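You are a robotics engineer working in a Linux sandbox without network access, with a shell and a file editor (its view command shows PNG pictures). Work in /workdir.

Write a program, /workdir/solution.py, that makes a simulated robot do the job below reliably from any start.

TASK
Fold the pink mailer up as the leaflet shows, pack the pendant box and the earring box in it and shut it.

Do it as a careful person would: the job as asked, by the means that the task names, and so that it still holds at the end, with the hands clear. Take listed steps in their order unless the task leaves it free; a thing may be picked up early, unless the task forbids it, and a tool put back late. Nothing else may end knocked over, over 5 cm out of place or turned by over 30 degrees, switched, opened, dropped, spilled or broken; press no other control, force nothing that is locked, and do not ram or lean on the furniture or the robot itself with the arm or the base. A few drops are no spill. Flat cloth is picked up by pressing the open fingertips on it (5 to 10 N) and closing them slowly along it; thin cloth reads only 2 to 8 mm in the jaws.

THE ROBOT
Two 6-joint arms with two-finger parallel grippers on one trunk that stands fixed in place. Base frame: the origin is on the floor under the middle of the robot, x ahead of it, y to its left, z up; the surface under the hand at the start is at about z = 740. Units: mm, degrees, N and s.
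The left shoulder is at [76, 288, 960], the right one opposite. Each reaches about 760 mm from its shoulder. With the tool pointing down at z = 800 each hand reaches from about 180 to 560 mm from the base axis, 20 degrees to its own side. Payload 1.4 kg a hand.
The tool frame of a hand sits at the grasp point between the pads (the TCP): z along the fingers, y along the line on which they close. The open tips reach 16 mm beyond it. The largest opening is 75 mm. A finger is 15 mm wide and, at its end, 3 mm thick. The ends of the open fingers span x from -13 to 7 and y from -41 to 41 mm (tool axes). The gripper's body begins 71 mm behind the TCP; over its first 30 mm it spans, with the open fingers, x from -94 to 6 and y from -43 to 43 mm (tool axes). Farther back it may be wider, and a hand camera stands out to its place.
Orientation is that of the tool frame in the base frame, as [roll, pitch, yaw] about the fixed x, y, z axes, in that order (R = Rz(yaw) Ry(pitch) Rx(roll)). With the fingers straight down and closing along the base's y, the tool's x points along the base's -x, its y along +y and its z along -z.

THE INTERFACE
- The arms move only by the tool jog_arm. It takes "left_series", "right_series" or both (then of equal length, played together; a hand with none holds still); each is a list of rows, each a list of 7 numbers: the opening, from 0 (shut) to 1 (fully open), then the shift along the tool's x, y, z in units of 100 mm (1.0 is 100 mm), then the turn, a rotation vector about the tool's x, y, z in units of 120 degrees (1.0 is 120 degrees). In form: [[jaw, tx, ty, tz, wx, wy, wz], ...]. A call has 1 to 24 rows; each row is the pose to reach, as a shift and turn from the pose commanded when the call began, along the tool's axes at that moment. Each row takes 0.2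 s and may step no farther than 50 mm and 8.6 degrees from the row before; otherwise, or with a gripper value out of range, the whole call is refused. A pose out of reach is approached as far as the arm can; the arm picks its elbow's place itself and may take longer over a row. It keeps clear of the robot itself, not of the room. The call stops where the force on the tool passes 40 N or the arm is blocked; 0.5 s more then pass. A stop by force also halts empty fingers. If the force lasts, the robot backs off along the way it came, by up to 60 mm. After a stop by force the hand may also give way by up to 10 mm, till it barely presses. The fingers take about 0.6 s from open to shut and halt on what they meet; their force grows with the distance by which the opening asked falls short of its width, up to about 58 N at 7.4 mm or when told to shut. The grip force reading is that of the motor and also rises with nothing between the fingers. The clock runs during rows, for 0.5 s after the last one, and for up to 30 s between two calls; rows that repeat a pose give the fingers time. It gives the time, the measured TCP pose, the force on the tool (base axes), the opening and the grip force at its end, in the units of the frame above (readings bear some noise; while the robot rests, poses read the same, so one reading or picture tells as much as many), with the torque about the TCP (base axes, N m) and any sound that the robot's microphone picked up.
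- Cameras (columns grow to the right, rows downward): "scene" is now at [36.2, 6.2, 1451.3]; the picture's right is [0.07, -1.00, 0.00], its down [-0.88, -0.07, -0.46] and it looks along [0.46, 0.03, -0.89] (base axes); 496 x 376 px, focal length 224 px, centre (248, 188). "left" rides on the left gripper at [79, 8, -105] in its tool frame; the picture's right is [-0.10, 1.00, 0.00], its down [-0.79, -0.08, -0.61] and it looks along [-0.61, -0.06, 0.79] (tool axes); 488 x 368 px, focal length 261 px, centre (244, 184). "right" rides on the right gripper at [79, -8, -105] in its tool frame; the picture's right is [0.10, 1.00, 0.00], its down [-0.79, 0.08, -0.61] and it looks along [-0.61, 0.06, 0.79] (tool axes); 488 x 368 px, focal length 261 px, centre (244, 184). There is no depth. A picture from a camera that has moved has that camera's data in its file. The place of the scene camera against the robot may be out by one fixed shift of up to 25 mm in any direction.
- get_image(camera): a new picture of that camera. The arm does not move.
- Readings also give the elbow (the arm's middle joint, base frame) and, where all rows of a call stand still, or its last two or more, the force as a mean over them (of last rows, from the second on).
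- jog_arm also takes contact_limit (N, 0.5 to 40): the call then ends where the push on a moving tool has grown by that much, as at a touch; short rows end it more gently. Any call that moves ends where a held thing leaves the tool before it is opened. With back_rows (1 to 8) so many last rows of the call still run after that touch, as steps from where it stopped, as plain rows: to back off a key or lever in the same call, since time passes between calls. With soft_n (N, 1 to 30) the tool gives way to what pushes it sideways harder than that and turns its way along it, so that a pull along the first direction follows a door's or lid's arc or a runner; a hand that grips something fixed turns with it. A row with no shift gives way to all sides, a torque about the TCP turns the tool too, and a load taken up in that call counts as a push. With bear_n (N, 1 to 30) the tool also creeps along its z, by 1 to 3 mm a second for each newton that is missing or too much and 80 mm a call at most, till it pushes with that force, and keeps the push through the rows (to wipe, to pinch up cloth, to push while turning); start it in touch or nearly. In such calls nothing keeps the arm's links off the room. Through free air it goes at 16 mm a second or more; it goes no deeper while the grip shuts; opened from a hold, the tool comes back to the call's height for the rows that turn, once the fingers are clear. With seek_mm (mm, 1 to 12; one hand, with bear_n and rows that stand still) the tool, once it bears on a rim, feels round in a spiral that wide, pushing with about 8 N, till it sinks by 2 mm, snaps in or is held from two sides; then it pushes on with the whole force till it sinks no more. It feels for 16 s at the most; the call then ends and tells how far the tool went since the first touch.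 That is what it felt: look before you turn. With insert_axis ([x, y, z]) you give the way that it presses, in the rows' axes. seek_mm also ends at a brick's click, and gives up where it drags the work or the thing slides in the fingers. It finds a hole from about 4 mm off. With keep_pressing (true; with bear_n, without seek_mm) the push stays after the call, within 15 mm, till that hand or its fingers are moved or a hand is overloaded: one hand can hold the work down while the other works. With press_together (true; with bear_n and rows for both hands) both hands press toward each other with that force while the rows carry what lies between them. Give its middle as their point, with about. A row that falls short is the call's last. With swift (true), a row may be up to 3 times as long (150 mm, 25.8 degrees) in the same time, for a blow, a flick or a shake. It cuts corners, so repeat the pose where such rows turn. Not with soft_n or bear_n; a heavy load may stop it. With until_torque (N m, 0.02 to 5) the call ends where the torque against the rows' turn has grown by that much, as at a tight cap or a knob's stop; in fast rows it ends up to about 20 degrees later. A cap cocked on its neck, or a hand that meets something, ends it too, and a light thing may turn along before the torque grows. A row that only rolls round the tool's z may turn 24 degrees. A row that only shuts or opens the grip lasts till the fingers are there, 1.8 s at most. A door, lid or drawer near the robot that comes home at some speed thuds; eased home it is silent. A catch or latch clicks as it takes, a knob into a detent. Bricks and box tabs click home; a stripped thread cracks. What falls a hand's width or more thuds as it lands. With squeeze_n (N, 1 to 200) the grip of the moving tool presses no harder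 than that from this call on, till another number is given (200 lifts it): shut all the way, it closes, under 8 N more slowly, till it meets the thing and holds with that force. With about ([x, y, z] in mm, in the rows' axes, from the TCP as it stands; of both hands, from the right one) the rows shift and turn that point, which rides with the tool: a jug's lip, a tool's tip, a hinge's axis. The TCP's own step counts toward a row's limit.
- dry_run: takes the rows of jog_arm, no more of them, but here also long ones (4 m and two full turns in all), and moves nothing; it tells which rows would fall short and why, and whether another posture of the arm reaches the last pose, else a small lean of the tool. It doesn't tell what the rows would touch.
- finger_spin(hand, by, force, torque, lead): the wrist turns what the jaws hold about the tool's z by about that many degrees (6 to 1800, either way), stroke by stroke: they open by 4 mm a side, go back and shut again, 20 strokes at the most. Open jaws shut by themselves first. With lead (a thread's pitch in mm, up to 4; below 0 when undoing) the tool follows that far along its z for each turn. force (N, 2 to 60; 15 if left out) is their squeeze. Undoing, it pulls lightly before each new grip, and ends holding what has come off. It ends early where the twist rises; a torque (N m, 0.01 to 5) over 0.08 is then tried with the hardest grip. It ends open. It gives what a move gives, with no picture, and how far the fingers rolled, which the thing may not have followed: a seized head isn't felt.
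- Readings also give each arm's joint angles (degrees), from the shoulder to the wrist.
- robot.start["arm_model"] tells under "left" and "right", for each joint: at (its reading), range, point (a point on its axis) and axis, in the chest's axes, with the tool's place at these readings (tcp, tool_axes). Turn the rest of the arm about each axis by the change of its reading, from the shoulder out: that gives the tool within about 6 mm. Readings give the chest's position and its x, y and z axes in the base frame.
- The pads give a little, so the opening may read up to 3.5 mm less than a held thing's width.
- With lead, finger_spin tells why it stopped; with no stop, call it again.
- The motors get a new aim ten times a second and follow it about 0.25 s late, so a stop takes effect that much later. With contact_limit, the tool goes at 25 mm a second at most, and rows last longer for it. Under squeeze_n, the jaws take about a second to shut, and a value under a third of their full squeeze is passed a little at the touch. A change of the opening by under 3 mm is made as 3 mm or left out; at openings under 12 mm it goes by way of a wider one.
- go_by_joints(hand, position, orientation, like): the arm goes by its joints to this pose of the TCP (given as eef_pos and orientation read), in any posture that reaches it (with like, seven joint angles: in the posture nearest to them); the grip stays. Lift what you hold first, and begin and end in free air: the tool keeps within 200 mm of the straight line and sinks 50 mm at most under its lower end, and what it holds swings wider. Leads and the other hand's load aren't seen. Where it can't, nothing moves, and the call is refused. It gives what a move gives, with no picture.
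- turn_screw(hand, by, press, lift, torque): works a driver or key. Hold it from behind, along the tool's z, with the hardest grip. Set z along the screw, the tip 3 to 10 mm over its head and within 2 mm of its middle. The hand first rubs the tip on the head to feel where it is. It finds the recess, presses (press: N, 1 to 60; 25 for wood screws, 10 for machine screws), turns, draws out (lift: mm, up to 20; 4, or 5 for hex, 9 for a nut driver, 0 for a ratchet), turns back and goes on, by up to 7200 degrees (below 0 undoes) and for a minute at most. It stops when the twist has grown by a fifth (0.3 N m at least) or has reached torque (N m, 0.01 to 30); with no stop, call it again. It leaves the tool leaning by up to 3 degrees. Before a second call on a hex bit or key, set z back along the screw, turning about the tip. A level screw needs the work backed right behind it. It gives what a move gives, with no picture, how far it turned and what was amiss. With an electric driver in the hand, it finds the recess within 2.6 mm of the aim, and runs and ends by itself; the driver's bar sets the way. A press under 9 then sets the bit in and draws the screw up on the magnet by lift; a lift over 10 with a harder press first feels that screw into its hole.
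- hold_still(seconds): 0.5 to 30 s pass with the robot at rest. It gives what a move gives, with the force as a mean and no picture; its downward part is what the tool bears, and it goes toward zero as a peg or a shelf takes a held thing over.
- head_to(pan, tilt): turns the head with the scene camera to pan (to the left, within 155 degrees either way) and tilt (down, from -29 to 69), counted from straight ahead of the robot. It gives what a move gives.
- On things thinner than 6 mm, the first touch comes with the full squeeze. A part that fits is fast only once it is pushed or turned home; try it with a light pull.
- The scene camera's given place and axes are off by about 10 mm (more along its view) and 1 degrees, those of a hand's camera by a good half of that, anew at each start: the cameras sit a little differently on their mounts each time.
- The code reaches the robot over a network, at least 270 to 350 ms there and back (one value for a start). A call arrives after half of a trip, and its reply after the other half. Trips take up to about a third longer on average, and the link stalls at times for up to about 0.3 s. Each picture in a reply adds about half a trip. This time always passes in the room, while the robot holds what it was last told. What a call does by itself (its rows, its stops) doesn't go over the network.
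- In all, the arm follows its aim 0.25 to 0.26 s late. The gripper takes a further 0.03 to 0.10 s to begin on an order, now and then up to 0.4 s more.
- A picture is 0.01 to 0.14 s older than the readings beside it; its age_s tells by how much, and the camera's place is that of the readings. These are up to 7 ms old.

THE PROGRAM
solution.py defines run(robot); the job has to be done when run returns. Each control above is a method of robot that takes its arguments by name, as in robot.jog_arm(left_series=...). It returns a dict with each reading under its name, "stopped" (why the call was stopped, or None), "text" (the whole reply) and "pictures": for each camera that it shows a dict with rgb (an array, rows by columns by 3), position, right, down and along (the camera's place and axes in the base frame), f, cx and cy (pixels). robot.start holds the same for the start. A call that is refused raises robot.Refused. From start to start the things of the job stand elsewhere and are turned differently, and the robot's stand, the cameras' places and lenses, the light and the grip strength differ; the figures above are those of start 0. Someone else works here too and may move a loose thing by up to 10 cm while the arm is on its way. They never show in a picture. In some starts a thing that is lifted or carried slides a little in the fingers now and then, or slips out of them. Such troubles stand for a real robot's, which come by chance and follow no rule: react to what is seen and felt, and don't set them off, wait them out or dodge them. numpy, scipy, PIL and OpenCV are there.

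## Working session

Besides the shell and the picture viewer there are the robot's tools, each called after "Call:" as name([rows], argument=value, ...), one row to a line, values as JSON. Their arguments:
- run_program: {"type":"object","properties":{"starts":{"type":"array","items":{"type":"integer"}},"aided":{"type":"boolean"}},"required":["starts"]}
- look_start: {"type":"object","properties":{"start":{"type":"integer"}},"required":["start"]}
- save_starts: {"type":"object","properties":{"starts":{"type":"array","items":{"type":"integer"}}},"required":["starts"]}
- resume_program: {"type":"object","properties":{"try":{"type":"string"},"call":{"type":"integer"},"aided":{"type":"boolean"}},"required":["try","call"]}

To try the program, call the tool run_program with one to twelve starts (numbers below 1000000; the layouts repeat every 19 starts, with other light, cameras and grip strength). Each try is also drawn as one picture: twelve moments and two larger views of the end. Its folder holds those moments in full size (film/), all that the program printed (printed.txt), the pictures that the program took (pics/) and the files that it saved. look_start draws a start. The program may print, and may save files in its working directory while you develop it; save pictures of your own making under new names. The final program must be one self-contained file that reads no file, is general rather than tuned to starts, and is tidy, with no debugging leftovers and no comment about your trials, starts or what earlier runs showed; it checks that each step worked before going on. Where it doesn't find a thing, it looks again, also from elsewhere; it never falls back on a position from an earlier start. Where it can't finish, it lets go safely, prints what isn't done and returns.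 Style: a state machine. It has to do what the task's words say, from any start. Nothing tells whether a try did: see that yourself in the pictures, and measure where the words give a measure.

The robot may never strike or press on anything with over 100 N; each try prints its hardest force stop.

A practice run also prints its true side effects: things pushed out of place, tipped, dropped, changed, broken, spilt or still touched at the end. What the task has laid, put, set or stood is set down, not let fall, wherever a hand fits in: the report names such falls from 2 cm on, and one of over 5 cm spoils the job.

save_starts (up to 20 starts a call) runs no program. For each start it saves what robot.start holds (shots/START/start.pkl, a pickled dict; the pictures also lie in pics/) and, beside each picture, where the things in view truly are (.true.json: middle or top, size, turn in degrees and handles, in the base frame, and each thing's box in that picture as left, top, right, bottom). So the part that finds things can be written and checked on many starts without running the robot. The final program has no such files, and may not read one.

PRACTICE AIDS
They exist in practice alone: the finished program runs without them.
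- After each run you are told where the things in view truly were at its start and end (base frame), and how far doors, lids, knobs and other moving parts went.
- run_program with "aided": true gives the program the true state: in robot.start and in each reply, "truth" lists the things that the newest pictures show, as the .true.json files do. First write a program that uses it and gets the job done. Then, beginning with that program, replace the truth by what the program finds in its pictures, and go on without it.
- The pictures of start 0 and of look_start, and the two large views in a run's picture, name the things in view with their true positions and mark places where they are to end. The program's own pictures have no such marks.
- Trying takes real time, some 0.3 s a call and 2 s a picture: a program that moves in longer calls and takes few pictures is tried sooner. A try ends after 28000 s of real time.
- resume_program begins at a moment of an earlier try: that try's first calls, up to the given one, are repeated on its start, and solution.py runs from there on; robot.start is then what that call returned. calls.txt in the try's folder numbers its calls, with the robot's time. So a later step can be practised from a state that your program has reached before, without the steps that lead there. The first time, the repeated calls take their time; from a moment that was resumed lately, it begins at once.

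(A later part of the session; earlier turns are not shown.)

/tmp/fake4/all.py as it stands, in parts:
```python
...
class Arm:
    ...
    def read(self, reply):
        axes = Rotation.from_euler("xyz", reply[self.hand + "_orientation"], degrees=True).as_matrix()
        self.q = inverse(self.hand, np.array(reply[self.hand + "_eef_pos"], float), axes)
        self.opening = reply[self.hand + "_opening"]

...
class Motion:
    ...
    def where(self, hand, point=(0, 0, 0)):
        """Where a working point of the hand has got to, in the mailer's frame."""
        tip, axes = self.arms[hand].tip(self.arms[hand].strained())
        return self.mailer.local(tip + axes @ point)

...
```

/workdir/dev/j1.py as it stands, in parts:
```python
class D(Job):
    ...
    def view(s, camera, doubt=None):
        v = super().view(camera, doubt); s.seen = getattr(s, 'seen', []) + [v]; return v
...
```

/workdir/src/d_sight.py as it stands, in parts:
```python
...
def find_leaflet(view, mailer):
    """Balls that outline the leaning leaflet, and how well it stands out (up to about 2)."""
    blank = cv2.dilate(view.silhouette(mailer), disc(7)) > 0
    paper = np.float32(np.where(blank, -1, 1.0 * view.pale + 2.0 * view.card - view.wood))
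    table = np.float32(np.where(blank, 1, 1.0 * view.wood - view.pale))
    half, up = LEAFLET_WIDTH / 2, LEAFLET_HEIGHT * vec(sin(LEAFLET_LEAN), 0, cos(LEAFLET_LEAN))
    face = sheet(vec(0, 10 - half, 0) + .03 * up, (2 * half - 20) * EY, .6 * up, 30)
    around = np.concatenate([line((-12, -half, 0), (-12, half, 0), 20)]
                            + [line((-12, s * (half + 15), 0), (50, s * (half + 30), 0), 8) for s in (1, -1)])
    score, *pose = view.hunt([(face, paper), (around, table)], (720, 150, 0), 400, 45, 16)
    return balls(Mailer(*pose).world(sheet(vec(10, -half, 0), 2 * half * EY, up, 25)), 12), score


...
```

```bash
cd /workdir; cat dev/harness.py dev/j1.py dev/fake.py dev/mk.py dev/t8.py dev/o.sh dev/vt.py
```

```text
import pickle, base64, builtins, time, traceback
np.set_printoptions(precision=1, suppress=True, linewidth=200)
_out = None
def print(*a):
    global _out
    _out = _out or open('out.txt', 'w')
    _out.write(' '.join(' '.join(str(x) for x in a).replace('[ ', '[').split()) + '\n'); _out.flush()
def short(n): return ''.join(w[0] for w in n.replace('lid wing', 'wing').replace('lid','Lid').split())
class Proxy:
    def __init__(s, robot, calls): s.r, s.n, s.start, s.Refused, s.last, s.log, s.job, s.truth = robot, calls, robot.start, robot.Refused, robot.start, [], None, {}
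    def __getattr__(s, name):
        def call(**k):
            r = getattr(s.r, name)(**k); s.n += 1
            if name == 'get_image':
                s.truth.update({t['name']: dict(t, n=s.n) for t in r.get('truth') or []}); p = dict(r['pictures'][k['camera']]); p['rgb'] = cv2.imencode('.png', p['rgb'])[1]
                s.log.append((s.n, k['camera'], p, {h: (a.q, a.opening, a.errors) for h, a in s.job.arms.items()}, r.get('truth'), s.job.mailer and (s.job.mailer.x, s.job.mailer.y, s.job.mailer.yaw, dict(s.job.mailer.folds))))
            elif name != 'dry_run':
                s.last = r
                if r['stopped'] or 'short' in r['text']: print('  TEXT', s.n, r['stopped'], [l for l in r['text'].split('\n') if 'short' in l])
            return r
        return call
def true_mailer(truth, old):
    T = {t['name'].replace('pink mailer ', ''): t for t in truth}
    m = (old or Mailer(400, 100, 0)).folded({k: t['now'] for k, t in T.items() if 'now' in t})
    A, Bw = [], []
    MID = {'front wall': (-85.4, 0), 'back wall': (85.6, 0), 'lid': (169.6, 0), 'tuck flap': (251.5, 0)}
    for h, s in SIDE.items(): MID.update({h + ' front ear': (-84.1, s * 108.7), h + ' back ear': (84.1, s * 108.7), h + ' outer wall': (0, s * 119.8), h + ' wall top': (0, s * 154.7), h + ' inner wall': (0, s * 189.1)})
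    for k, t in T.items():
        if k == 'pink mailer': A += [np.zeros(3)]; Bw += [t['centre']]
        elif k in MID and all(n in T or n == 'base' for n in (PANELS[k].parent, PANELS[PANELS[k].parent].parent or 'base')): A += [m.place(k, (*MID[k], 1.5))]; Bw += [t['centre']]
    if len(A) < 3: return m, T
    A, Bw = np.array(A)[:, :2], np.array(Bw)[:, :2]; a, b = A - A.mean(0), Bw - Bw.mean(0)
    yaw = atan2((a[:, 0] * b[:, 1] - a[:, 1] * b[:, 0]).sum(), (a * b).sum()); c = Bw.mean(0) - turn(yaw * EZ)[:2, :2] @ A.mean(0)
    return replace(m, x=c[0], y=c[1], yaw=yaw), T
def brief(m): return f'{m.x:.1f} {m.y:.1f} {m.yaw:.1f} ' + ' '.join(f'{short(k)}={v:.0f}' for k, v in m.folds.items() if abs(v) > 1.5)
def save_mark(s, name):
    d = {k: v for k, v in s.__dict__.items() if k not in ('robot', 'arms', 'mailer', 'blocks', 'seen', 'holds', 'cargo')}
    d['_holds'] = {h: v.__dict__ for h, v in getattr(s, 'holds', {}).items()}; c = getattr(s, 'cargo', None); d['_cargo'] = c and (*c[:3], c[3].__dict__)
    d['_arms'] = {h: a.__dict__ for h, a in s.arms.items()}; d['_mailer'] = s.mailer and (s.mailer.x, s.mailer.y, s.mailer.yaw, s.mailer.folds); d['_n'] = s.robot.n
    d['_blocks'] = {k: b.__dict__ for k, b in s.blocks.items()}; d['_truth'] = s.robot.truth; d['_start'] = {h: {k: (v if k != 'rgb' else np.zeros((368, 488, 0))) for k, v in s.robot.start['pictures'][h].items()} for h in SIDE}
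    pickle.dump(d, open(f'mark_{name}.pkl', 'wb'))
def restore(cls, p, d):
    job = cls(p); p.n = d.pop('_n'); p.truth = d.pop('_truth'); p.start = dict(p.start, pictures=d.pop('_start'))
    for h, v in d.pop('_arms').items(): job.arms[h].__dict__.update(v)
    m = d.pop('_mailer'); job.mailer = m and Mailer(*m); job.blocks = {k: Block(**b) for k, b in d.pop('_blocks').items()}; job.holds = {h: Hold(**v) for h, v in d.pop('_holds', {}).items()}; c = d.pop('_cargo', None); job.cargo = c and (*c[:3], Aim(**c[3])); job.__dict__.update(d)
    return job
def launch(robot, cls, body):
    d = pickle.loads(base64.b64decode(STATE)) if STATE else None
    if d and 'pictures' not in robot.start or d and not all(h in robot.start['pictures'] for h in SIDE): robot.start['pictures'] = d['_start']
    p = Proxy(robot, 0); job = restore(cls, p, d) if d else cls(p); p.job = job; t = time.process_time(); w = time.time()
    try: body(job)
    except Exception:
        print(traceback.format_exc()[-700:] if 'SystemError' not in traceback.format_exc() else 'STOPPED')
    finally: print(f'END cpu {time.process_time() - t:.0f} wall {time.time() - w:.0f} calls {p.n}'); pickle.dump(p.log, open('log.pkl', 'wb'))
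class D(Job):
    """logs"""
    def true(s):
        m, T = true_mailer(s.robot.truth.values(), s.mailer); return m
    def accept(s, hand, costs, aims):
        z = aims[len(aims) // 2].axes[:, 2]
        print(f'   plan {hand[0]} cost', np.minimum(costs, 999).round().astype(int), f'lean {np.degrees(np.arccos(-z[2])):.0f} to {atan2(-z[1], -z[0]):.0f} cam {atan2(aims[len(aims) // 2].axes[1, 0], aims[len(aims) // 2].axes[0, 0]):.0f}')
        super().accept(hand, costs, aims)
    def view(s, camera, doubt=None):
        v = super().view(camera, doubt); s.seen = getattr(s, 'seen', []) + [v]; return v
    def report(s, tag):
        fits = ' '.join('%.3f/%d' % (a, b / 1000) for a, b in (v.misfit(s.mailer) for v in s.seen)); s.seen = []
        if not s.robot.truth: return print('  ', tag, fits, brief(s.mailer))
        t = s.true(); fresh = {k.replace('pink mailer ', '') for k, v in s.robot.truth.items() if v['n'] >= s.robot.n - 12}
        g = getattr(s, 'gauge', np.zeros(3)); d = np.array([s.mailer.x - t.x, s.mailer.y - t.y, s.mailer.yaw - t.yaw]) - g
        print('  ', tag, fits, 'at', np.array([s.mailer.x, s.mailer.y, s.mailer.yaw]).round(), 'off', d, *([f'{short(k)}={s.mailer.folds[k]:.0f}' + (f'({t.folds[k]:.0f})' if abs(s.mailer.folds[k] - t.folds[k]) > 2.5 and k in fresh else '') for k in CREASES if (abs(t.folds[k]) > 2 or abs(s.mailer.folds[k]) > 2) and k not in s.fixed] if tag == 'look' else []))
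    def look(s, hand, unsure):
        s.seen = []
        try: super().look(hand, unsure)
        finally: s.report('look')
    def glance(s, hand):
        s.seen = []
        try: super().glance(hand)
        finally: s.report('glance')
    def relocate(s):
        s.seen = []; super().relocate(); s.report('relocate')
    def fit_errors(s, *a):
        s.worst = super().fit_errors(*a); return s.worst
    def prepare(s):
        super().prepare(); s.seen = []
        if s.robot.truth: t = s.true(); s.gauge = np.array([s.mailer.x - t.x, s.mailer.y - t.y, s.mailer.yaw - t.yaw])
        print('   cal', brief(s.mailer), 'gauge', getattr(s, 'gauge', 0), 'worst %.1f' % s.worst, 'edge', s.front_edge, {k: np.array([b.x, b.y, b.yaw]).round() for k, b in s.blocks.items()}, 'leaflet', s.things.get('leaflet', np.zeros((1, 4)))[:, 0].min().round())
    def grip(s, hand, jaw, squeeze=FULL_SQUEEZE):
        o = super().grip(hand, jaw, squeeze)
        if jaw == 0 and o > 1: print(f'   grip {hand[0]} {o}')
        return o
    def note(s, b):
        super().note(b); t = s.robot.truth.get(b.name)
        if t and s.calibrated: print('   box', b.name, np.array([b.x, b.y, b.yaw, b.floor]), 'true', np.array(t['centre']) + np.r_[s.gauge[:2], 0], t['yaw'], t.get('tilt'), 'local', s.mailer.local(b.centre))
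    def perform(s, state):
        if not state.name.startswith('see'):
            s.k = getattr(s, 'k', 0) + 1; s.attempts[state.name] -= 1; s.k -= 1; save_mark(s, str(s.k + 1)); s.k += 1; s.attempts[state.name] += 1
            print(f'{s.k} {state.name} [call {s.robot.n} t {s.robot.last.get("time", 0):.0f} cpu {time.process_time():.0f}]')
            if STOP and re.search(STOP, state.name) or getattr(s, 'troubles', 0) > TROUBLES or s.attempts[state.name] > REPEATS: raise SystemError('stop')
        super().perform(state)
    def recover(s, state, trouble):
        s.troubles = getattr(s, 'troubles', 0) + 1; print('  !!', [f.name for f in traceback.extract_tb(trouble.__traceback__)][3:]); super().recover(state, trouble)
def body(s):
    s.troubles = 0; s.run()
def run(robot): launch(robot, D, body)
STOP, TROUBLES, REPEATS = '', 3, 3
"""fake.py run [mark]: plans the whole job from a mark with a robot that follows perfectly."""
import sys,pickle,glob,os,types,numpy as np
run=glob.glob(f'/workdir/runs/{sys.argv[1]}')[0]; mark=sys.argv[2] if len(sys.argv)>2 else 'cal'; n=int(run.split('start')[1])
src=''.join(open(f).read() for f in sorted(glob.glob('/workdir/src/[a-y]_*.py')))+open('/workdir/dev/harness.py').read()+open('/workdir/dev/j1.py').read()
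os.makedirs(f'/tmp/fake{n}',exist_ok=True); os.chdir(f'/tmp/fake{n}'); open('all.py','w').write(src)
m=types.ModuleType('sol'); sys.modules['sol']=m; exec(compile(src,'all.py','exec'),m.__dict__); globals().update({k:v for k,v in m.__dict__.items() if not k.startswith('__') and k not in ('run','print')})
m.print=lambda *a: print(' '.join(' '.join(str(x) for x in a).replace('[ ','[').split()),flush=True); m.save_mark=lambda *a:None
if len(sys.argv)>3: m.STOP=sys.argv[3]
m.TROUBLES=0
class Fake:
    class Refused(Exception): pass
    def __init__(s): s.start=pickle.load(open(f'/workdir/shots/{n%19}/start.pkl','rb')); s.t=0; s.width=0
    def jog_arm(s,**k):
        s.t+=max(len(v) for n,v in k.items() if 'series' in n)*.2+.8; r=dict(s.start,time=s.t,stopped=None,text='')
        for h,a in s.job.arms.items():
            c=Chain(h,a.target); r[h+'_eef_pos']=c.tcp; r[h+'_orientation']=Rotation.from_matrix(c.axes).as_euler('xyz',degrees=True); r[h+'_opening']=a.jaw
        return r
class F(D):
    def look(s,hand,unsure):
        s.swing(hand,s.viewpoint(hand,[u for u in unsure if 'top' not in u],np.diag(doubts({**dict.fromkeys(unsure,8),'place':8,'yaw':2.5})**2)),s.arms[hand].jaw)
    def glance(s,hand): pass
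    def relocate(s): pass
    def check_cargo(s): pass
    def view(s,*a): return None
    def pick_out(s,*a): return True
    def where(s,hand,point=(0,0,0)):
        tip,axes=s.arms[hand].tip(); return s.mailer.local(tip+axes@point)
    def grip(s,hand,jaw,squeeze=200):
        o=Job.grip(s,hand,jaw,squeeze); return o if jaw else 66 if squeeze==7 else 9
    def course(s,goal):
        c=super().course(goal); print('   course to',brief(replace(goal,folds={})),'gap %.0f from %.0f'%(min(map(s.gap,c)),s.gap(s.mailer))); return c
f=Fake(); p=Proxy(f,0); job=restore(F,p,pickle.load(open(f'{run}/mark_{mark}.pkl','rb'))); p.job=f.job=job; job.calibrated=True; p.truth={}
try: job.run()
except SystemError: print('STOPPED')
print('end calls',p.n,'t',round(f.t),'cpu',round(time.process_time()))
"""mk.py experiment [run mark]: builds solution.py; with a mark, for resuming."""
import sys,glob,base64,pickle,os
os.chdir('/workdir')
src=''.join(open(f).read() for f in sorted(glob.glob('src/[a-y]_*.py'))); state=''; mark=''
if len(sys.argv)>2:
    run=glob.glob(f'runs/{int(sys.argv[2]):03d}_*')[0]; mark=sys.argv[3]; b=open(f'{run}/mark_{mark}.pkl','rb').read(); state=base64.b64encode(b).decode(); print('resume',os.path.basename(run),'call',pickle.loads(b)['_n'])
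open('solution.py','w').write(src+f'STATE={state!r}\nMARK={mark!r}\n'+open('dev/harness.py').read()+open(f'dev/{sys.argv[1]}.py').read())
exec(open('/workdir/dev/vt.py').read())
out={}; ims=[]
for n in range(19):
    st=pickle.load(open(f'shots/{n}/start.pkl','rb')); arms={h:Arm(h,st) for h in SIDE}
    T=[t for c in ('scene','left','right') for t in json.load(open(f'shots/{n}/pics/000_{c}.true.json'))['things']]; m,TT=true_mailer(T,None)
    p=st['pictures']['scene']; v=View(p,*pose_of(p),[b for a in arms.values() for b in a.blockers(a.q,75)],(20,1),colour_cast(p))
    refine(m,[v],{},(40,25,15,10,6,4,4)); L,sc=find_leaflet(v,m); e=find_front_edge(v); B={}
    for name in SIZES:
        tr=TT.get('order board' if name=='board' else name)
        b=Block(name,*tr['centre'][:2],tr['yaw'],0 if name=='board' else 8) if tr else find_block(v,Block(name,400,-150,0,0 if name=='board' else 8),330)[0]
        B[name]=b.__dict__
    o=Block(**B['board']).outline(); k=o[:,1].argmax()
    print(n,brief(m),'edge',e,'leaflet',L[0,:2].round(),L[np.argmax((L[:,2]<741)*np.arange(len(L))),:2].round(),round(sc,2),'board top',o[k,:2].round(),'x',o[:,0].min().round(),o[:,0].max().round())
    out[n]=dict(m=(m.x,m.y,m.yaw),edge=e,leaflet=L,blocks=B)
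    im=p['rgb'][...,::-1].copy()
    for u in v.project(L[:,:3])[0]: cv2.circle(im,tuple(np.int32(u)),1,(0,255,0),-1)
    ims.append(im[:220,60:380])
pickle.dump(out,open('v/layouts.pkl','wb')); montage(ims,c=5,size=(320,220))
#!/bin/bash
cd /workdir; R=$(ls -d runs/* | sort -V | tail -1); cat $R/out.txt | grep -E "${1:-.}" | sed -E "s/ (${3:-xxx})=-?[0-9]+//g" | cut -c1-${2:-170}
"""vision test helpers on logs"""
import glob,pickle,json,sys,time
exec(''.join(open(f).read() for f in sorted(glob.glob('/workdir/src/[a-d]_*.py'))))
np.set_printoptions(precision=1,suppress=True,linewidth=200)
def short(n): return ''.join(w[0] for w in n.replace('lid wing', 'wing').replace('lid','Lid').split())
def brief(m): return f'{m.x:.1f} {m.y:.1f} {m.yaw:.1f} ' + ' '.join(f'{short(k)}={v:.0f}' for k, v in m.folds.items() if abs(v) > 1.5)
src=open('/workdir/old/harness.py').read(); exec(src[src.index('def true_mailer'):src.index('def brief')])
def pose_of(p): return np.array(p['position'],float),Rotation.from_matrix(np.column_stack([p[k] for k in ('right','down','along')])).as_matrix()
def decode(p):
    p=dict(p)
    if p['rgb'].ndim<3: p['rgb']=cv2.imdecode(p['rgb'],1)
    return p
def draw(v,m,rgb,zoom=1,reach=3):
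    im=cv2.resize(rgb[...,::-1],None,fx=zoom,fy=zoom,interpolation=cv2.INTER_CUBIC); b=cv2.resize(v.blocked,None,fx=zoom,fy=zoom,interpolation=0)>0
    im[b]=im[b]*.7+[50,30,0]; e=v.edges(m)
    if len(e.panel):
        o,f=v.offsets(e,reach)
        for u,fr,ok in zip(e.pixels,e.free,f): cv2.circle(im,tuple(np.round((u+.5)*zoom-.5).astype(int)),1,((0,255,0) if fr else (255,255,0)) if ok else (0,0,255),-1)
    return im
def montage(ims,path='/workdir/v/a.png',c=3,size=(488,368)):
    ims=[cv2.resize(i,size,interpolation=cv2.INTER_AREA) for i in ims]
    while len(ims)%c: ims.append(0*ims[0])
    cv2.imwrite(path,np.vstack([np.hstack(ims[i:i+c]) for i in range(0,len(ims),c)]))
```

```bash
cd /workdir; python3 - <<'E'
import re
s=open('src/d_sight.py').read()
s=s.replace('''    paper = np.float32(np.where(blank, -1, 1.0 * view.pale + 2.0 * view.card - view.wood))
    table = np.float32(np.where(blank, 1, 1.0 * view.wood - view.pale))
''','''    paper = np.float32(np.where(blank, -1, 1.0 * view.pale + 2.0 * view.card - view.wood) * (view.robot == 0))
    table = np.float32(np.where(blank, 1, 1.0 * view.wood - view.pale) * (view.robot == 0))
''')
open('src/d_sight.py','w').write(s)
E
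cat dev/y1.py; ls runs | tail -8; ls runs/077_start4; du -sh runs; df -h /workdir | tail -1
cat > dev/y2.py <<'E'
exec(open('/workdir/dev/j1.py').read()) if False else None
E
rm dev/y2.py; sed -i "s/^STOP, TROUBLES, REPEATS = .*/STOP, TROUBLES, REPEATS = 'move the mailer|hook', 3, 3/" dev/j1.py; python3 dev/mk.py j1
```

```text
class D(Watch):
    def fit_errors(s, sightings, touches):
        s.sightings = sightings; s.touches = touches; s.worst = super().fit_errors(sightings, touches); return s.worst
def body(s):
    s.survey(); print('survey', brief(s.mailer), list(s.things))
    try: s.calibrate()
    finally:
        print('cal', brief(s.mailer), 'true', brief(true_mailer(s.robot.truth.values(), None)[0]), 'worst %.1f' % s.worst, 'pics', len(s.robot.log), 'edge', s.front_edge, 'scene', s.scene_error[0], rotvec(s.scene_error[1]))
        for a in s.arms.values(): print(a.errors)
        save_mark(s, 'cal')
def run(robot): launch(robot, D, body)
074_start4
075_start4
076_start4
076_start6
077_start16
077_start4
077_start5
077_start6
calls.txt
film
film.png
log.pkl
mark_cal.pkl
out.txt
pics
printed.txt
solution.py
897M	runs
/dev/vda        252G  2.4G   79G   3% /
```

Call:
run_program(starts=[0,1,2,3,4,5,6,7,8,9], aided=true)

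```text
start 0: the program ran to its end; ended at 219 s after 78 calls; force stops 0; side effects: none; picture: runs/078_start0/film.png
truly, at the start (base frame, mm): pink mailer middle [287.0, 135.0, 741.0], turned -109.0 degrees; pendant box middle [367.0, -197.0, 757.0], turned 11.0 degrees; pink mailer inside top [291.0, 134.0, 743.0], turned -109.0 degrees; earring box middle [387.0, -300.0, 757.0], turned 11.0 degrees; pink mailer back wall middle [368.0, 107.0, 741.0], turned to -0.0 degrees (shut 90.0, open 0.0); order board middle [377.0, -246.0, 744.0], turned 11.0 degrees; pink mailer right back ear middle [332.0, 5.0, 741.0], turned to 0.0 degrees (shut 90.0, open 0.0); pink mailer right outer wall middle [248.0, 21.0, 741.0], turned to -0.0 degrees (shut 90.0, open 0.0); pink mailer lid middle [448.0, 80.0, 741.0], turned to -0.0 degrees (shut 90.0, open 0.0); pink mailer right wall top middle [237.0, -12.0, 741.0], turned to 0.0 degrees (shut 90.0, open 0.0); pink mailer right lid wing middle [415.0, -15.0, 741.0], turned to 0.0 degrees (shut 90.0, open 0.0); pink mailer front wall middle [207.0, 162.0, 741.0], turned to 0.0 degrees (shut 90.0, open 0.0); pink mailer left back ear middle [402.0, 210.0, 741.0], turned to 0.0 degrees (shut 90.0, open 0.0); pink mailer right front ear middle [172.0, 59.0, 741.0], turned to -0.0 degrees (shut 90.0, open 0.0); pink mailer left outer wall middle [326.0, 248.0, 741.0], turned to -0.0 degrees (shut 90.0, open 0.0); pink mailer right inner wall middle [226.0, -44.0, 741.0], turned to 0.0 degrees (shut 90.0, open 0.0)
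truly, at the end (base frame, mm): pink mailer middle [288.0, 135.0, 742.0], turned -109.0 degrees; pendant box middle [367.0, -197.0, 757.0], turned 11.0 degrees; pink mailer inside top [292.0, 134.0, 743.0], turned -109.0 degrees; earring box middle [387.0, -300.0, 757.0], turned 11.0 degrees; pink mailer left inner wall middle [349.0, 314.0, 742.0], turned to 0.1 degrees (shut 90.0, open 0.0); pink mailer left wall top middle [338.0, 282.0, 742.0], turned to -0.1 degrees (shut 90.0, open 0.0); pink mailer left front ear middle [244.0, 265.0, 742.0], turned to -0.0 degrees (shut 90.0, open 0.0); pink mailer left outer wall middle [327.0, 249.0, 742.0], turned to -0.0 degrees (shut 90.0, open 0.0); order board middle [377.0, -246.0, 744.0], turned 11.0 degrees; pink mailer left back ear middle [403.0, 211.0, 742.0], turned to 0.0 degrees (shut 90.0, open 0.0); pink mailer front wall middle [207.0, 163.0, 742.0], turned to -0.0 degrees (shut 90.0, open 0.0); pink mailer left lid wing middle [481.0, 175.0, 742.0], turned to 0.0 degrees (shut 90.0, open 0.0); pink mailer back wall middle [369.0, 107.0, 742.0], turned to 0.0 degrees (shut 90.0, open 0.0); pink mailer lid middle [448.0, 80.0, 742.0], turned to 0.0 degrees (shut 90.0, open 0.0); pink mailer right inner wall middle [226.0, -44.0, 742.0], turned to -0.0 degrees (shut 90.0, open 0.0); pink mailer right front ear middle [173.0, 60.0, 742.0], turned to 0.0 degrees (shut 90.0, open 0.0)
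truly, parts that move: pink mailer back wall turns from 90 (shut) to 0 (open) degrees: -0 at the start, -0 to -0 on the way, 0 at the end; pink mailer right back ear turns from 90 (shut) to 0 (open) degrees: 0 at the start, 0 to 0 on the way, 0 at the end; pink mailer right outer wall turns from 90 (shut) to 0 (open) degrees: -0 at the start, -0 to -0 on the way, 0 at the end; pink mailer lid turns from 90 (shut) to 0 (open) degrees: -0 at the start, -0 to -0 on the way, 0 at the end; pink mailer right wall top turns from 90 (shut) to 0 (open) degrees: 0 at the start, 0 to 0 on the way, -0 at the end; pink mailer right lid wing turns from 90 (shut) to 0 (open) degrees: 0 at the start, 0 to 0 on the way, 0 at the end; pink mailer front wall turns from 90 (shut) to 0 (open) degrees: 0 at the start, 0 to 0 on the way, -0 at the end; pink mailer left back ear turns from 90 (shut) to 0 (open) degrees: 0 at the start, 0 to 0 on the way, 0 at the end

start 1: the program ran to its end; ended at 225 s after 79 calls; force stops 0; side effects: none; picture: runs/078_start1/film.png
truly, at the start (base frame, mm): pink mailer middle [397.0, 191.0, 741.0], turned -118.0 degrees; pendant box middle [495.0, -201.0, 757.0], turned 164.0 degrees; pink mailer inside top [400.0, 189.0, 743.0], turned -118.0 degrees; earring box middle [525.0, -101.0, 757.0], turned 164.0 degrees; pink mailer front wall middle [322.0, 232.0, 741.0], turned to 0.0 degrees (shut 90.0, open 0.0); pink mailer right front ear middle [271.0, 135.0, 741.0], turned to -0.0 degrees (shut 90.0, open 0.0); pink mailer right outer wall middle [340.0, 86.0, 741.0], turned to -0.0 degrees (shut 90.0, open 0.0); pink mailer left front ear middle [375.0, 327.0, 741.0], turned to -0.0 degrees (shut 90.0, open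 0.0); pink mailer left outer wall middle [454.0, 297.0, 741.0], turned to -0.0 degrees (shut 90.0, open 0.0); pink mailer back wall middle [472.0, 151.0, 741.0], turned to -0.0 degrees (shut 90.0, open 0.0); pink mailer right wall top middle [323.0, 55.0, 741.0], turned to 0.0 degrees (shut 90.0, open 0.0); pink mailer right back ear middle [419.0, 56.0, 741.0], turned to 0.0 degrees (shut 90.0, open 0.0); pink mailer left wall top middle [470.0, 328.0, 741.0], turned to 0.0 degrees (shut 90.0, open 0.0); pink mailer right inner wall middle [307.0, 25.0, 741.0], turned to 0.0 degrees (shut 90.0, open 0.0); pink mailer left back ear middle [523.0, 247.0, 741.0], turned to 0.0 degrees (shut 90.0, open 0.0); pink mailer left inner wall middle [487.0, 358.0, 741.0], turned to 0.0 degrees (shut 90.0, open 0.0)
truly, at the end (base frame, mm): pink mailer middle [397.0, 192.0, 742.0], turned -118.0 degrees; pendant box middle [495.0, -201.0, 757.0], turned 164.0 degrees; pink mailer inside top [401.0, 190.0, 743.0], turned -118.0 degrees; earring box middle [525.0, -101.0, 757.0], turned 164.0 degrees; pink mailer left front ear middle [375.0, 327.0, 742.0], turned to 0.0 degrees (shut 90.0, open 0.0); pink mailer front wall middle [322.0, 232.0, 742.0], turned to 0.0 degrees (shut 90.0, open 0.0); pink mailer left wall top middle [471.0, 328.0, 742.0], turned to -0.0 degrees (shut 90.0, open 0.0); pink mailer left outer wall middle [454.0, 297.0, 742.0], turned to 0.0 degrees (shut 90.0, open 0.0); pink mailer left inner wall middle [487.0, 358.0, 742.0], turned to -0.0 degrees (shut 90.0, open 0.0); pink mailer left back ear middle [523.0, 247.0, 742.0], turned to 0.0 degrees (shut 90.0, open 0.0); pink mailer right front ear middle [271.0, 136.0, 742.0], turned to 0.0 degrees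 (shut 90.0, open 0.0); pink mailer back wall middle [472.0, 151.0, 742.0], turned to -0.0 degrees (shut 90.0, open 0.0); order board middle [509.0, -153.0, 744.0], turned 164.0 degrees; pink mailer right outer wall middle [340.0, 86.0, 742.0], turned to 0.0 degrees (shut 90.0, open 0.0); pink mailer right wall top middle [324.0, 55.0, 742.0], turned to 0.1 degrees (shut 90.0, open 0.0); pink mailer left lid wing middle [594.0, 199.0, 742.0], turned to 0.0 degrees (shut 90.0, open 0.0)
truly, parts that move: pink mailer front wall turns from 90 (shut) to 0 (open) degrees: 0 at the start, 0 to 0 on the way, 0 at the end; pink mailer right front ear turns from 90 (shut) to 0 (open) degrees: -0 at the start, -0 to -0 on the way, 0 at the end; pink mailer right outer wall turns from 90 (shut) to 0 (open) degrees: -0 at the start, -0 to -0 on the way, 0 at the end; pink mailer left front ear turns from 90 (shut) to 0 (open) degrees: -0 at the start, -0 to -0 on the way, 0 at the end; pink mailer left outer wall turns from 90 (shut) to 0 (open) degrees: -0 at the start, -0 to -0 on the way, 0 at the end; pink mailer back wall turns from 90 (shut) to 0 (open) degrees: -0 at the start, -0 to -0 on the way, -0 at the end; pink mailer right wall top turns from 90 (shut) to 0 (open) degrees: 0 at the start, 0 to 0.1 on the way, 0.1 at the end; pink mailer right back ear turns from 90 (shut) to 0 (open) degrees: 0 at the start, 0 to 0 on the way, 0 at the end

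start 2: the program ran to its end; ended at 199 s after 70 calls; force stops 0; side effects: none; picture: runs/078_start2/film.png
truly, at the start (base frame, mm): pink mailer middle [387.0, 190.0, 741.0], turned -100.0 degrees; pendant box middle [508.0, -114.0, 757.0], turned -38.0 degrees; pink mailer inside top [391.0, 190.0, 743.0], turned -100.0 degrees; earring box middle [443.0, -197.0, 757.0], turned -38.0 degrees; pink mailer front wall middle [303.0, 204.0, 741.0], turned to 0.0 degrees (shut 90.0, open 0.0); pink mailer right front ear middle [286.0, 97.0, 741.0], turned to -0.0 degrees (shut 90.0, open 0.0); pink mailer right outer wall middle [367.0, 72.0, 741.0], turned to -0.0 degrees (shut 90.0, open 0.0); pink mailer back wall middle [471.0, 176.0, 741.0], turned to -0.0 degrees (shut 90.0, open 0.0); pink mailer left front ear middle [322.0, 311.0, 741.0], turned to -0.0 degrees (shut 90.0, open 0.0); pink mailer right wall top middle [361.0, 37.0, 741.0], turned to 0.0 degrees (shut 90.0, open 0.0); pink mailer left outer wall middle [407.0, 308.0, 741.0], turned to -0.0 degrees (shut 90.0, open 0.0); pink mailer right back ear middle [452.0, 69.0, 741.0], turned to 0.0 degrees (shut 90.0, open 0.0); pink mailer left back ear middle [488.0, 283.0, 741.0], turned to 0.0 degrees (shut 90.0, open 0.0); pink mailer right inner wall middle [355.0, 4.0, 741.0], turned to 0.0 degrees (shut 90.0, open 0.0); pink mailer left wall top middle [413.0, 343.0, 741.0], turned to 0.0 degrees (shut 90.0, open 0.0); pink mailer lid middle [554.0, 162.0, 741.0], turned to -0.0 degrees (shut 90.0, open 0.0)
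truly, at the end (base frame, mm): pink mailer middle [388.0, 191.0, 742.0], turned -100.0 degrees; pendant box middle [508.0, -114.0, 757.0], turned -38.0 degrees; pink mailer inside top [392.0, 191.0, 743.0], turned -100.0 degrees; earring box middle [443.0, -197.0, 757.0], turned -38.0 degrees; pink mailer left front ear middle [323.0, 313.0, 742.0], turned to 0.0 degrees (shut 90.0, open 0.0); pink mailer left inner wall middle [419.0, 378.0, 742.0], turned to -0.0 degrees (shut 90.0, open 0.0); pink mailer left wall top middle [414.0, 344.0, 742.0], turned to 0.0 degrees (shut 90.0, open 0.0); pink mailer left outer wall middle [408.0, 310.0, 742.0], turned to 0.0 degrees (shut 90.0, open 0.0); pink mailer front wall middle [304.0, 206.0, 742.0], turned to 0.0 degrees (shut 90.0, open 0.0); pink mailer left back ear middle [489.0, 284.0, 741.0], turned to 0.0 degrees (shut 90.0, open 0.0); pink mailer back wall middle [472.0, 177.0, 742.0], turned to -0.0 degrees (shut 90.0, open 0.0); pink mailer right front ear middle [287.0, 98.0, 742.0], turned to 0.0 degrees (shut 90.0, open 0.0); order board middle [477.0, -153.0, 744.0], turned -38.0 degrees; pink mailer left lid wing middle [572.0, 262.0, 742.0], turned to 0.0 degrees (shut 90.0, open 0.0); pink mailer right outer wall middle [368.0, 73.0, 742.0], turned to -0.0 degrees (shut 90.0, open 0.0); pink mailer lid middle [555.0, 163.0, 742.0], turned to 0.0 degrees (shut 90.0, open 0.0)
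truly, parts that move: pink mailer front wall turns from 90 (shut) to 0 (open) degrees: 0 at the start, 0 to 0 on the way, 0 at the end; pink mailer right front ear turns from 90 (shut) to 0 (open) degrees: -0 at the start, -0 to -0 on the way, 0 at the end; pink mailer right outer wall turns from 90 (shut) to 0 (open) degrees: -0 at the start, -0 to -0 on the way, -0 at the end; pink mailer back wall turns from 90 (shut) to 0 (open) degrees: -0 at the start, -0 to -0 on the way, -0 at the end; pink mailer left front ear turns from 90 (shut) to 0 (open) degrees: -0 at the start, -0 to -0 on the way, 0 at the end; pink mailer right wall top turns from 90 (shut) to 0 (open) degrees: 0 at the start, 0 to 0.1 on the way, 0.1 at the end; pink mailer left outer wall turns from 90 (shut) to 0 (open) degrees: -0 at the start, -0 to 0.1 on the way, 0 at the end; pink mailer right back ear turns from 90 (shut) to 0 (open) degrees: 0 at the start, 0 to 0 on the way, 0 at the end

start 3: the program ran to its end; ended at 224 s after 75 calls; force stops 0; side effects: none; picture: runs/078_start3/film.png
truly, at the start (base frame, mm): pink mailer middle [364.0, 71.0, 741.0], turned -100.0 degrees; pendant box middle [474.0, -262.0, 757.0], turned -111.0 degrees; pink mailer inside top [368.0, 70.0, 743.0], turned -100.0 degrees; earring box middle [376.0, -224.0, 757.0], turned -111.0 degrees; pink mailer right inner wall middle [331.0, -116.0, 741.0], turned to 0.0 degrees (shut 90.0, open 0.0); order board middle [428.0, -244.0, 744.0], turned -111.0 degrees; pink mailer front wall middle [280.0, 85.0, 741.0], turned to 0.0 degrees (shut 90.0, open 0.0); pink mailer right wall top middle [337.0, -82.0, 741.0], turned to 0.0 degrees (shut 90.0, open 0.0); pink mailer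 right outer wall middle [343.0, -48.0, 741.0], turned to -0.0 degrees (shut 90.0, open 0.0); pink mailer right front ear middle [262.0, -22.0, 741.0], turned to -0.0 degrees (shut 90.0, open 0.0); pink mailer left front ear middle [300.0, 192.0, 741.0], turned to -0.0 degrees (shut 90.0, open 0.0); pink mailer right back ear middle [428.0, -51.0, 741.0], turned to 0.0 degrees (shut 90.0, open 0.0); pink mailer left outer wall middle [384.0, 189.0, 741.0], turned to -0.0 degrees (shut 90.0, open 0.0); pink mailer back wall middle [448.0, 56.0, 741.0], turned to -0.0 degrees (shut 90.0, open 0.0); pink mailer right lid wing middle [514.0, -57.0, 741.0], turned to 0.0 degrees (shut 90.0, open 0.0); pink mailer left wall top middle [390.0, 223.0, 741.0], turned to 0.0 degrees (shut 90.0, open 0.0)
truly, at the end (base frame, mm): pink mailer middle [365.0, 70.0, 742.0], turned -100.0 degrees; pendant box middle [474.0, -262.0, 757.0], turned -111.0 degrees; pink mailer inside top [369.0, 69.0, 743.0], turned -100.0 degrees; earring box middle [376.0, -224.0, 757.0], turned -111.0 degrees; pink mailer left inner wall middle [397.0, 256.0, 742.0], turned to -0.0 degrees (shut 90.0, open 0.0); order board middle [428.0, -244.0, 744.0], turned -111.0 degrees; pink mailer left wall top middle [391.0, 222.0, 742.0], turned to 0.0 degrees (shut 90.0, open 0.0); pink mailer left front ear middle [300.0, 191.0, 742.0], turned to 0.0 degrees (shut 90.0, open 0.0); pink mailer left outer wall middle [385.0, 188.0, 742.0], turned to 0.0 degrees (shut 90.0, open 0.0); pink mailer right inner wall middle [333.0, -117.0, 742.0], turned to 0.0 degrees (shut 90.0, open 0.0); pink mailer left back ear middle [466.0, 162.0, 742.0], turned to 0.0 degrees (shut 90.0, open 0.0); pink mailer front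 wall middle [281.0, 84.0, 742.0], turned to 0.1 degrees (shut 90.0, open 0.0); pink mailer right wall top middle [338.0, -83.0, 742.0], turned to 0.0 degrees (shut 90.0, open 0.0); pink mailer right outer wall middle [344.0, -49.0, 742.0], turned to 0.0 degrees (shut 90.0, open 0.0); pink mailer left lid wing middle [549.0, 139.0, 742.0], turned to 0.0 degrees (shut 90.0, open 0.0); pink mailer right back ear middle [429.0, -52.0, 742.0], turned to 0.0 degrees (shut 90.0, open 0.0)
truly, parts that move: pink mailer right inner wall turns from 90 (shut) to 0 (open) degrees: 0 at the start, 0 to 0 on the way, 0 at the end; pink mailer front wall turns from 90 (shut) to 0 (open) degrees: 0 at the start, 0 to 0.1 on the way, 0.1 at the end; pink mailer right wall top turns from 90 (shut) to 0 (open) degrees: 0 at the start, 0 to 0 on the way, 0 at the end; pink mailer right outer wall turns from 90 (shut) to 0 (open) degrees: -0 at the start, -0 to -0 on the way, 0 at the end; pink mailer right front ear turns from 90 (shut) to 0 (open) degrees: -0 at the start, -0 to -0 on the way, -0 at the end; pink mailer left front ear turns from 90 (shut) to 0 (open) degrees: -0 at the start, -0 to -0 on the way, 0 at the end; pink mailer right back ear turns from 90 (shut) to 0 (open) degrees: 0 at the start, 0 to 0 on the way, 0 at the end; pink mailer left outer wall turns from 90 (shut) to 0 (open) degrees: -0 at the start, -0 to -0 on the way, 0 at the end

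start 4: the program ran to its end; ended at 240 s after 79 calls; force stops 0; side effects: none; picture: runs/078_start4/film.png
truly, at the start (base frame, mm): pink mailer middle [424.0, -25.0, 741.0], turned -105.0 degrees; pendant box middle [517.0, -282.0, 757.0], turned -56.0 degrees; pink mailer inside top [428.0, -26.0, 743.0], turned -105.0 degrees; earring box middle [430.0, -341.0, 757.0], turned -56.0 degrees; pink mailer left inner wall middle [472.0, 158.0, 741.0], turned to 0.0 degrees (shut 90.0, open 0.0); pink mailer left front ear middle [370.0, 101.0, 741.0], turned to -0.0 degrees (shut 90.0, open 0.0); pink mailer left wall top middle [463.0, 125.0, 741.0], turned to 0.0 degrees (shut 90.0, open 0.0); pink mailer left outer wall middle [454.0, 91.0, 741.0], turned to -0.0 degrees (shut 90.0, open 0.0); order board middle [476.0, -310.0, 744.0], turned -56.0 degrees; pink mailer right inner wall middle [376.0, -208.0, 741.0], turned to 0.0 degrees (shut 90.0, open 0.0); pink mailer right wall top middle [384.0, -175.0, 741.0], turned to 0.0 degrees (shut 90.0, open 0.0); pink mailer front wall middle [341.0, -3.0, 741.0], turned to 0.0 degrees (shut 90.0, open 0.0)
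truly, at the end (base frame, mm): pink mailer middle [425.0, -26.0, 742.0], turned -105.0 degrees; pendant box middle [517.0, -282.0, 757.0], turned -56.0 degrees; pink mailer inside top [429.0, -27.0, 743.0], turned -105.0 degrees; earring box middle [430.0, -341.0, 757.0], turned -56.0 degrees; order board middle [476.0, -310.0, 744.0], turned -56.0 degrees; pink mailer right inner wall middle [377.0, -209.0, 742.0], turned to -0.0 degrees (shut 90.0, open 0.0); pink mailer right wall top middle [386.0, -176.0, 742.0], turned to 0.1 degrees (shut 90.0, open 0.0); pink mailer right outer wall middle [395.0, -142.0, 742.0], turned to 0.1 degrees (shut 90.0, open 0.0); pink mailer right front ear middle [316.0, -110.0, 742.0], turned to 0.0 degrees (shut 90.0, open 0.0); pink mailer left inner wall middle [473.0, 157.0, 742.0], turned to -0.0 degrees (shut 90.0, open 0.0); pink mailer right back ear middle [479.0, -153.0, 742.0], turned to 0.0 degrees (shut 90.0, open 0.0); pink mailer left front ear middle [372.0, 101.0, 742.0], turned to 0.0 degrees (shut 90.0, open 0.0); pink mailer left wall top middle [465.0, 124.0, 742.0], turned to -0.0 degrees (shut 90.0, open 0.0); pink mailer left outer wall middle [456.0, 90.0, 742.0], turned to 0.0 degrees (shut 90.0, open 0.0); pink mailer right lid wing middle [564.0, -166.0, 742.0], turned to 0.0 degrees (shut 90.0, open 0.0)
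truly, parts that move: pink mailer left inner wall turns from 90 (shut) to 0 (open) degrees: 0 at the start, 0 to 0 on the way, -0 at the end; pink mailer left front ear turns from 90 (shut) to 0 (open) degrees: -0 at the start, -0 to -0 on the way, 0 at the end; pink mailer left wall top turns from 90 (shut) to 0 (open) degrees: 0 at the start, 0 to 0 on the way, -0 at the end; pink mailer left outer wall turns from 90 (shut) to 0 (open) degrees: -0 at the start, -0 to -0 on the way, 0 at the end; pink mailer right inner wall turns from 90 (shut) to 0 (open) degrees: 0 at the start, 0 to 0 on the way, -0 at the end; pink mailer right wall top turns from 90 (shut) to 0 (open) degrees: 0 at the start, 0 to 0.1 on the way, 0.1 at the end; pink mailer front wall turns from 90 (shut) to 0 (open) degrees: 0 at the start, 0 to 0 on the way, 0 at the end; pink mailer right outer wall turns from 90 (shut) to 0 (open) degrees: -0 at the start, -0 to 0.1 on the way, 0.1 at the end

start 5: the program ran to its end; ended at 212 s after 76 calls; force stops 0; side effects: none; picture: runs/078_start5/film.png
truly, at the start (base frame, mm): pink mailer middle [367.0, 188.0, 741.0], turned -124.0 degrees; pendant box middle [294.0, -219.0, 757.0], turned 175.0 degrees; pink mailer inside top [370.0, 186.0, 743.0], turned -124.0 degrees; earring box middle [304.0, -114.0, 757.0], turned 175.0 degrees; pink mailer front wall middle [296.0, 235.0, 741.0], turned to 0.0 degrees (shut 90.0, open 0.0); pink mailer right front ear middle [237.0, 144.0, 741.0], turned to -0.0 degrees (shut 90.0, open 0.0); pink mailer right outer wall middle [300.0, 88.0, 741.0], turned to -0.0 degrees (shut 90.0, open 0.0); order board middle [299.0, -169.0, 744.0], turned 175.0 degrees; pink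 mailer right wall top middle [281.0, 59.0, 741.0], turned to 0.0 degrees (shut 90.0, open 0.0); pink mailer right inner wall middle [262.0, 31.0, 741.0], turned to 0.0 degrees (shut 90.0, open 0.0); pink mailer left front ear middle [358.0, 325.0, 741.0], turned to -0.0 degrees (shut 90.0, open 0.0); pink mailer back wall middle [438.0, 140.0, 741.0], turned to -0.0 degrees (shut 90.0, open 0.0); pink mailer right back ear middle [377.0, 51.0, 741.0], turned to 0.0 degrees (shut 90.0, open 0.0); pink mailer left outer wall middle [434.0, 288.0, 741.0], turned to -0.0 degrees (shut 90.0, open 0.0); pink mailer left wall top middle [453.0, 317.0, 741.0], turned to 0.0 degrees (shut 90.0, open 0.0); pink mailer left back ear middle [497.0, 232.0, 741.0], turned to 0.0 degrees (shut 90.0, open 0.0)
truly, at the end (base frame, mm): pink mailer middle [367.0, 187.0, 741.0], turned -124.0 degrees; pendant box middle [294.0, -219.0, 757.0], turned 175.0 degrees; pink mailer inside top [370.0, 185.0, 743.0], turned -124.0 degrees; earring box middle [304.0, -114.0, 757.0], turned 175.0 degrees; pink mailer left front ear middle [357.0, 324.0, 742.0], turned to 0.0 degrees (shut 90.0, open 0.0); pink mailer left wall top middle [452.0, 316.0, 742.0], turned to 0.0 degrees (shut 90.0, open 0.0); pink mailer left outer wall middle [433.0, 287.0, 742.0], turned to 0.0 degrees (shut 90.0, open 0.0); pink mailer left inner wall middle [471.0, 345.0, 742.0], turned to -0.0 degrees (shut 90.0, open 0.0); pink mailer front wall middle [296.0, 234.0, 742.0], turned to 0.0 degrees (shut 90.0, open 0.0); order board middle [299.0, -169.0, 744.0], turned 175.0 degrees; pink mailer left back ear middle [497.0, 231.0, 742.0], turned to 0.0 degrees (shut 90.0, open 0.0); pink mailer right front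 ear middle [236.0, 143.0, 742.0], turned to 0.0 degrees (shut 90.0, open 0.0); pink mailer back wall middle [438.0, 140.0, 741.0], turned to 0.0 degrees (shut 90.0, open 0.0); pink mailer right outer wall middle [300.0, 87.0, 742.0], turned to 0.0 degrees (shut 90.0, open 0.0); pink mailer left lid wing middle [563.0, 177.0, 742.0], turned to 0.0 degrees (shut 90.0, open 0.0); pink mailer right wall top middle [281.0, 58.0, 742.0], turned to -0.0 degrees (shut 90.0, open 0.0)
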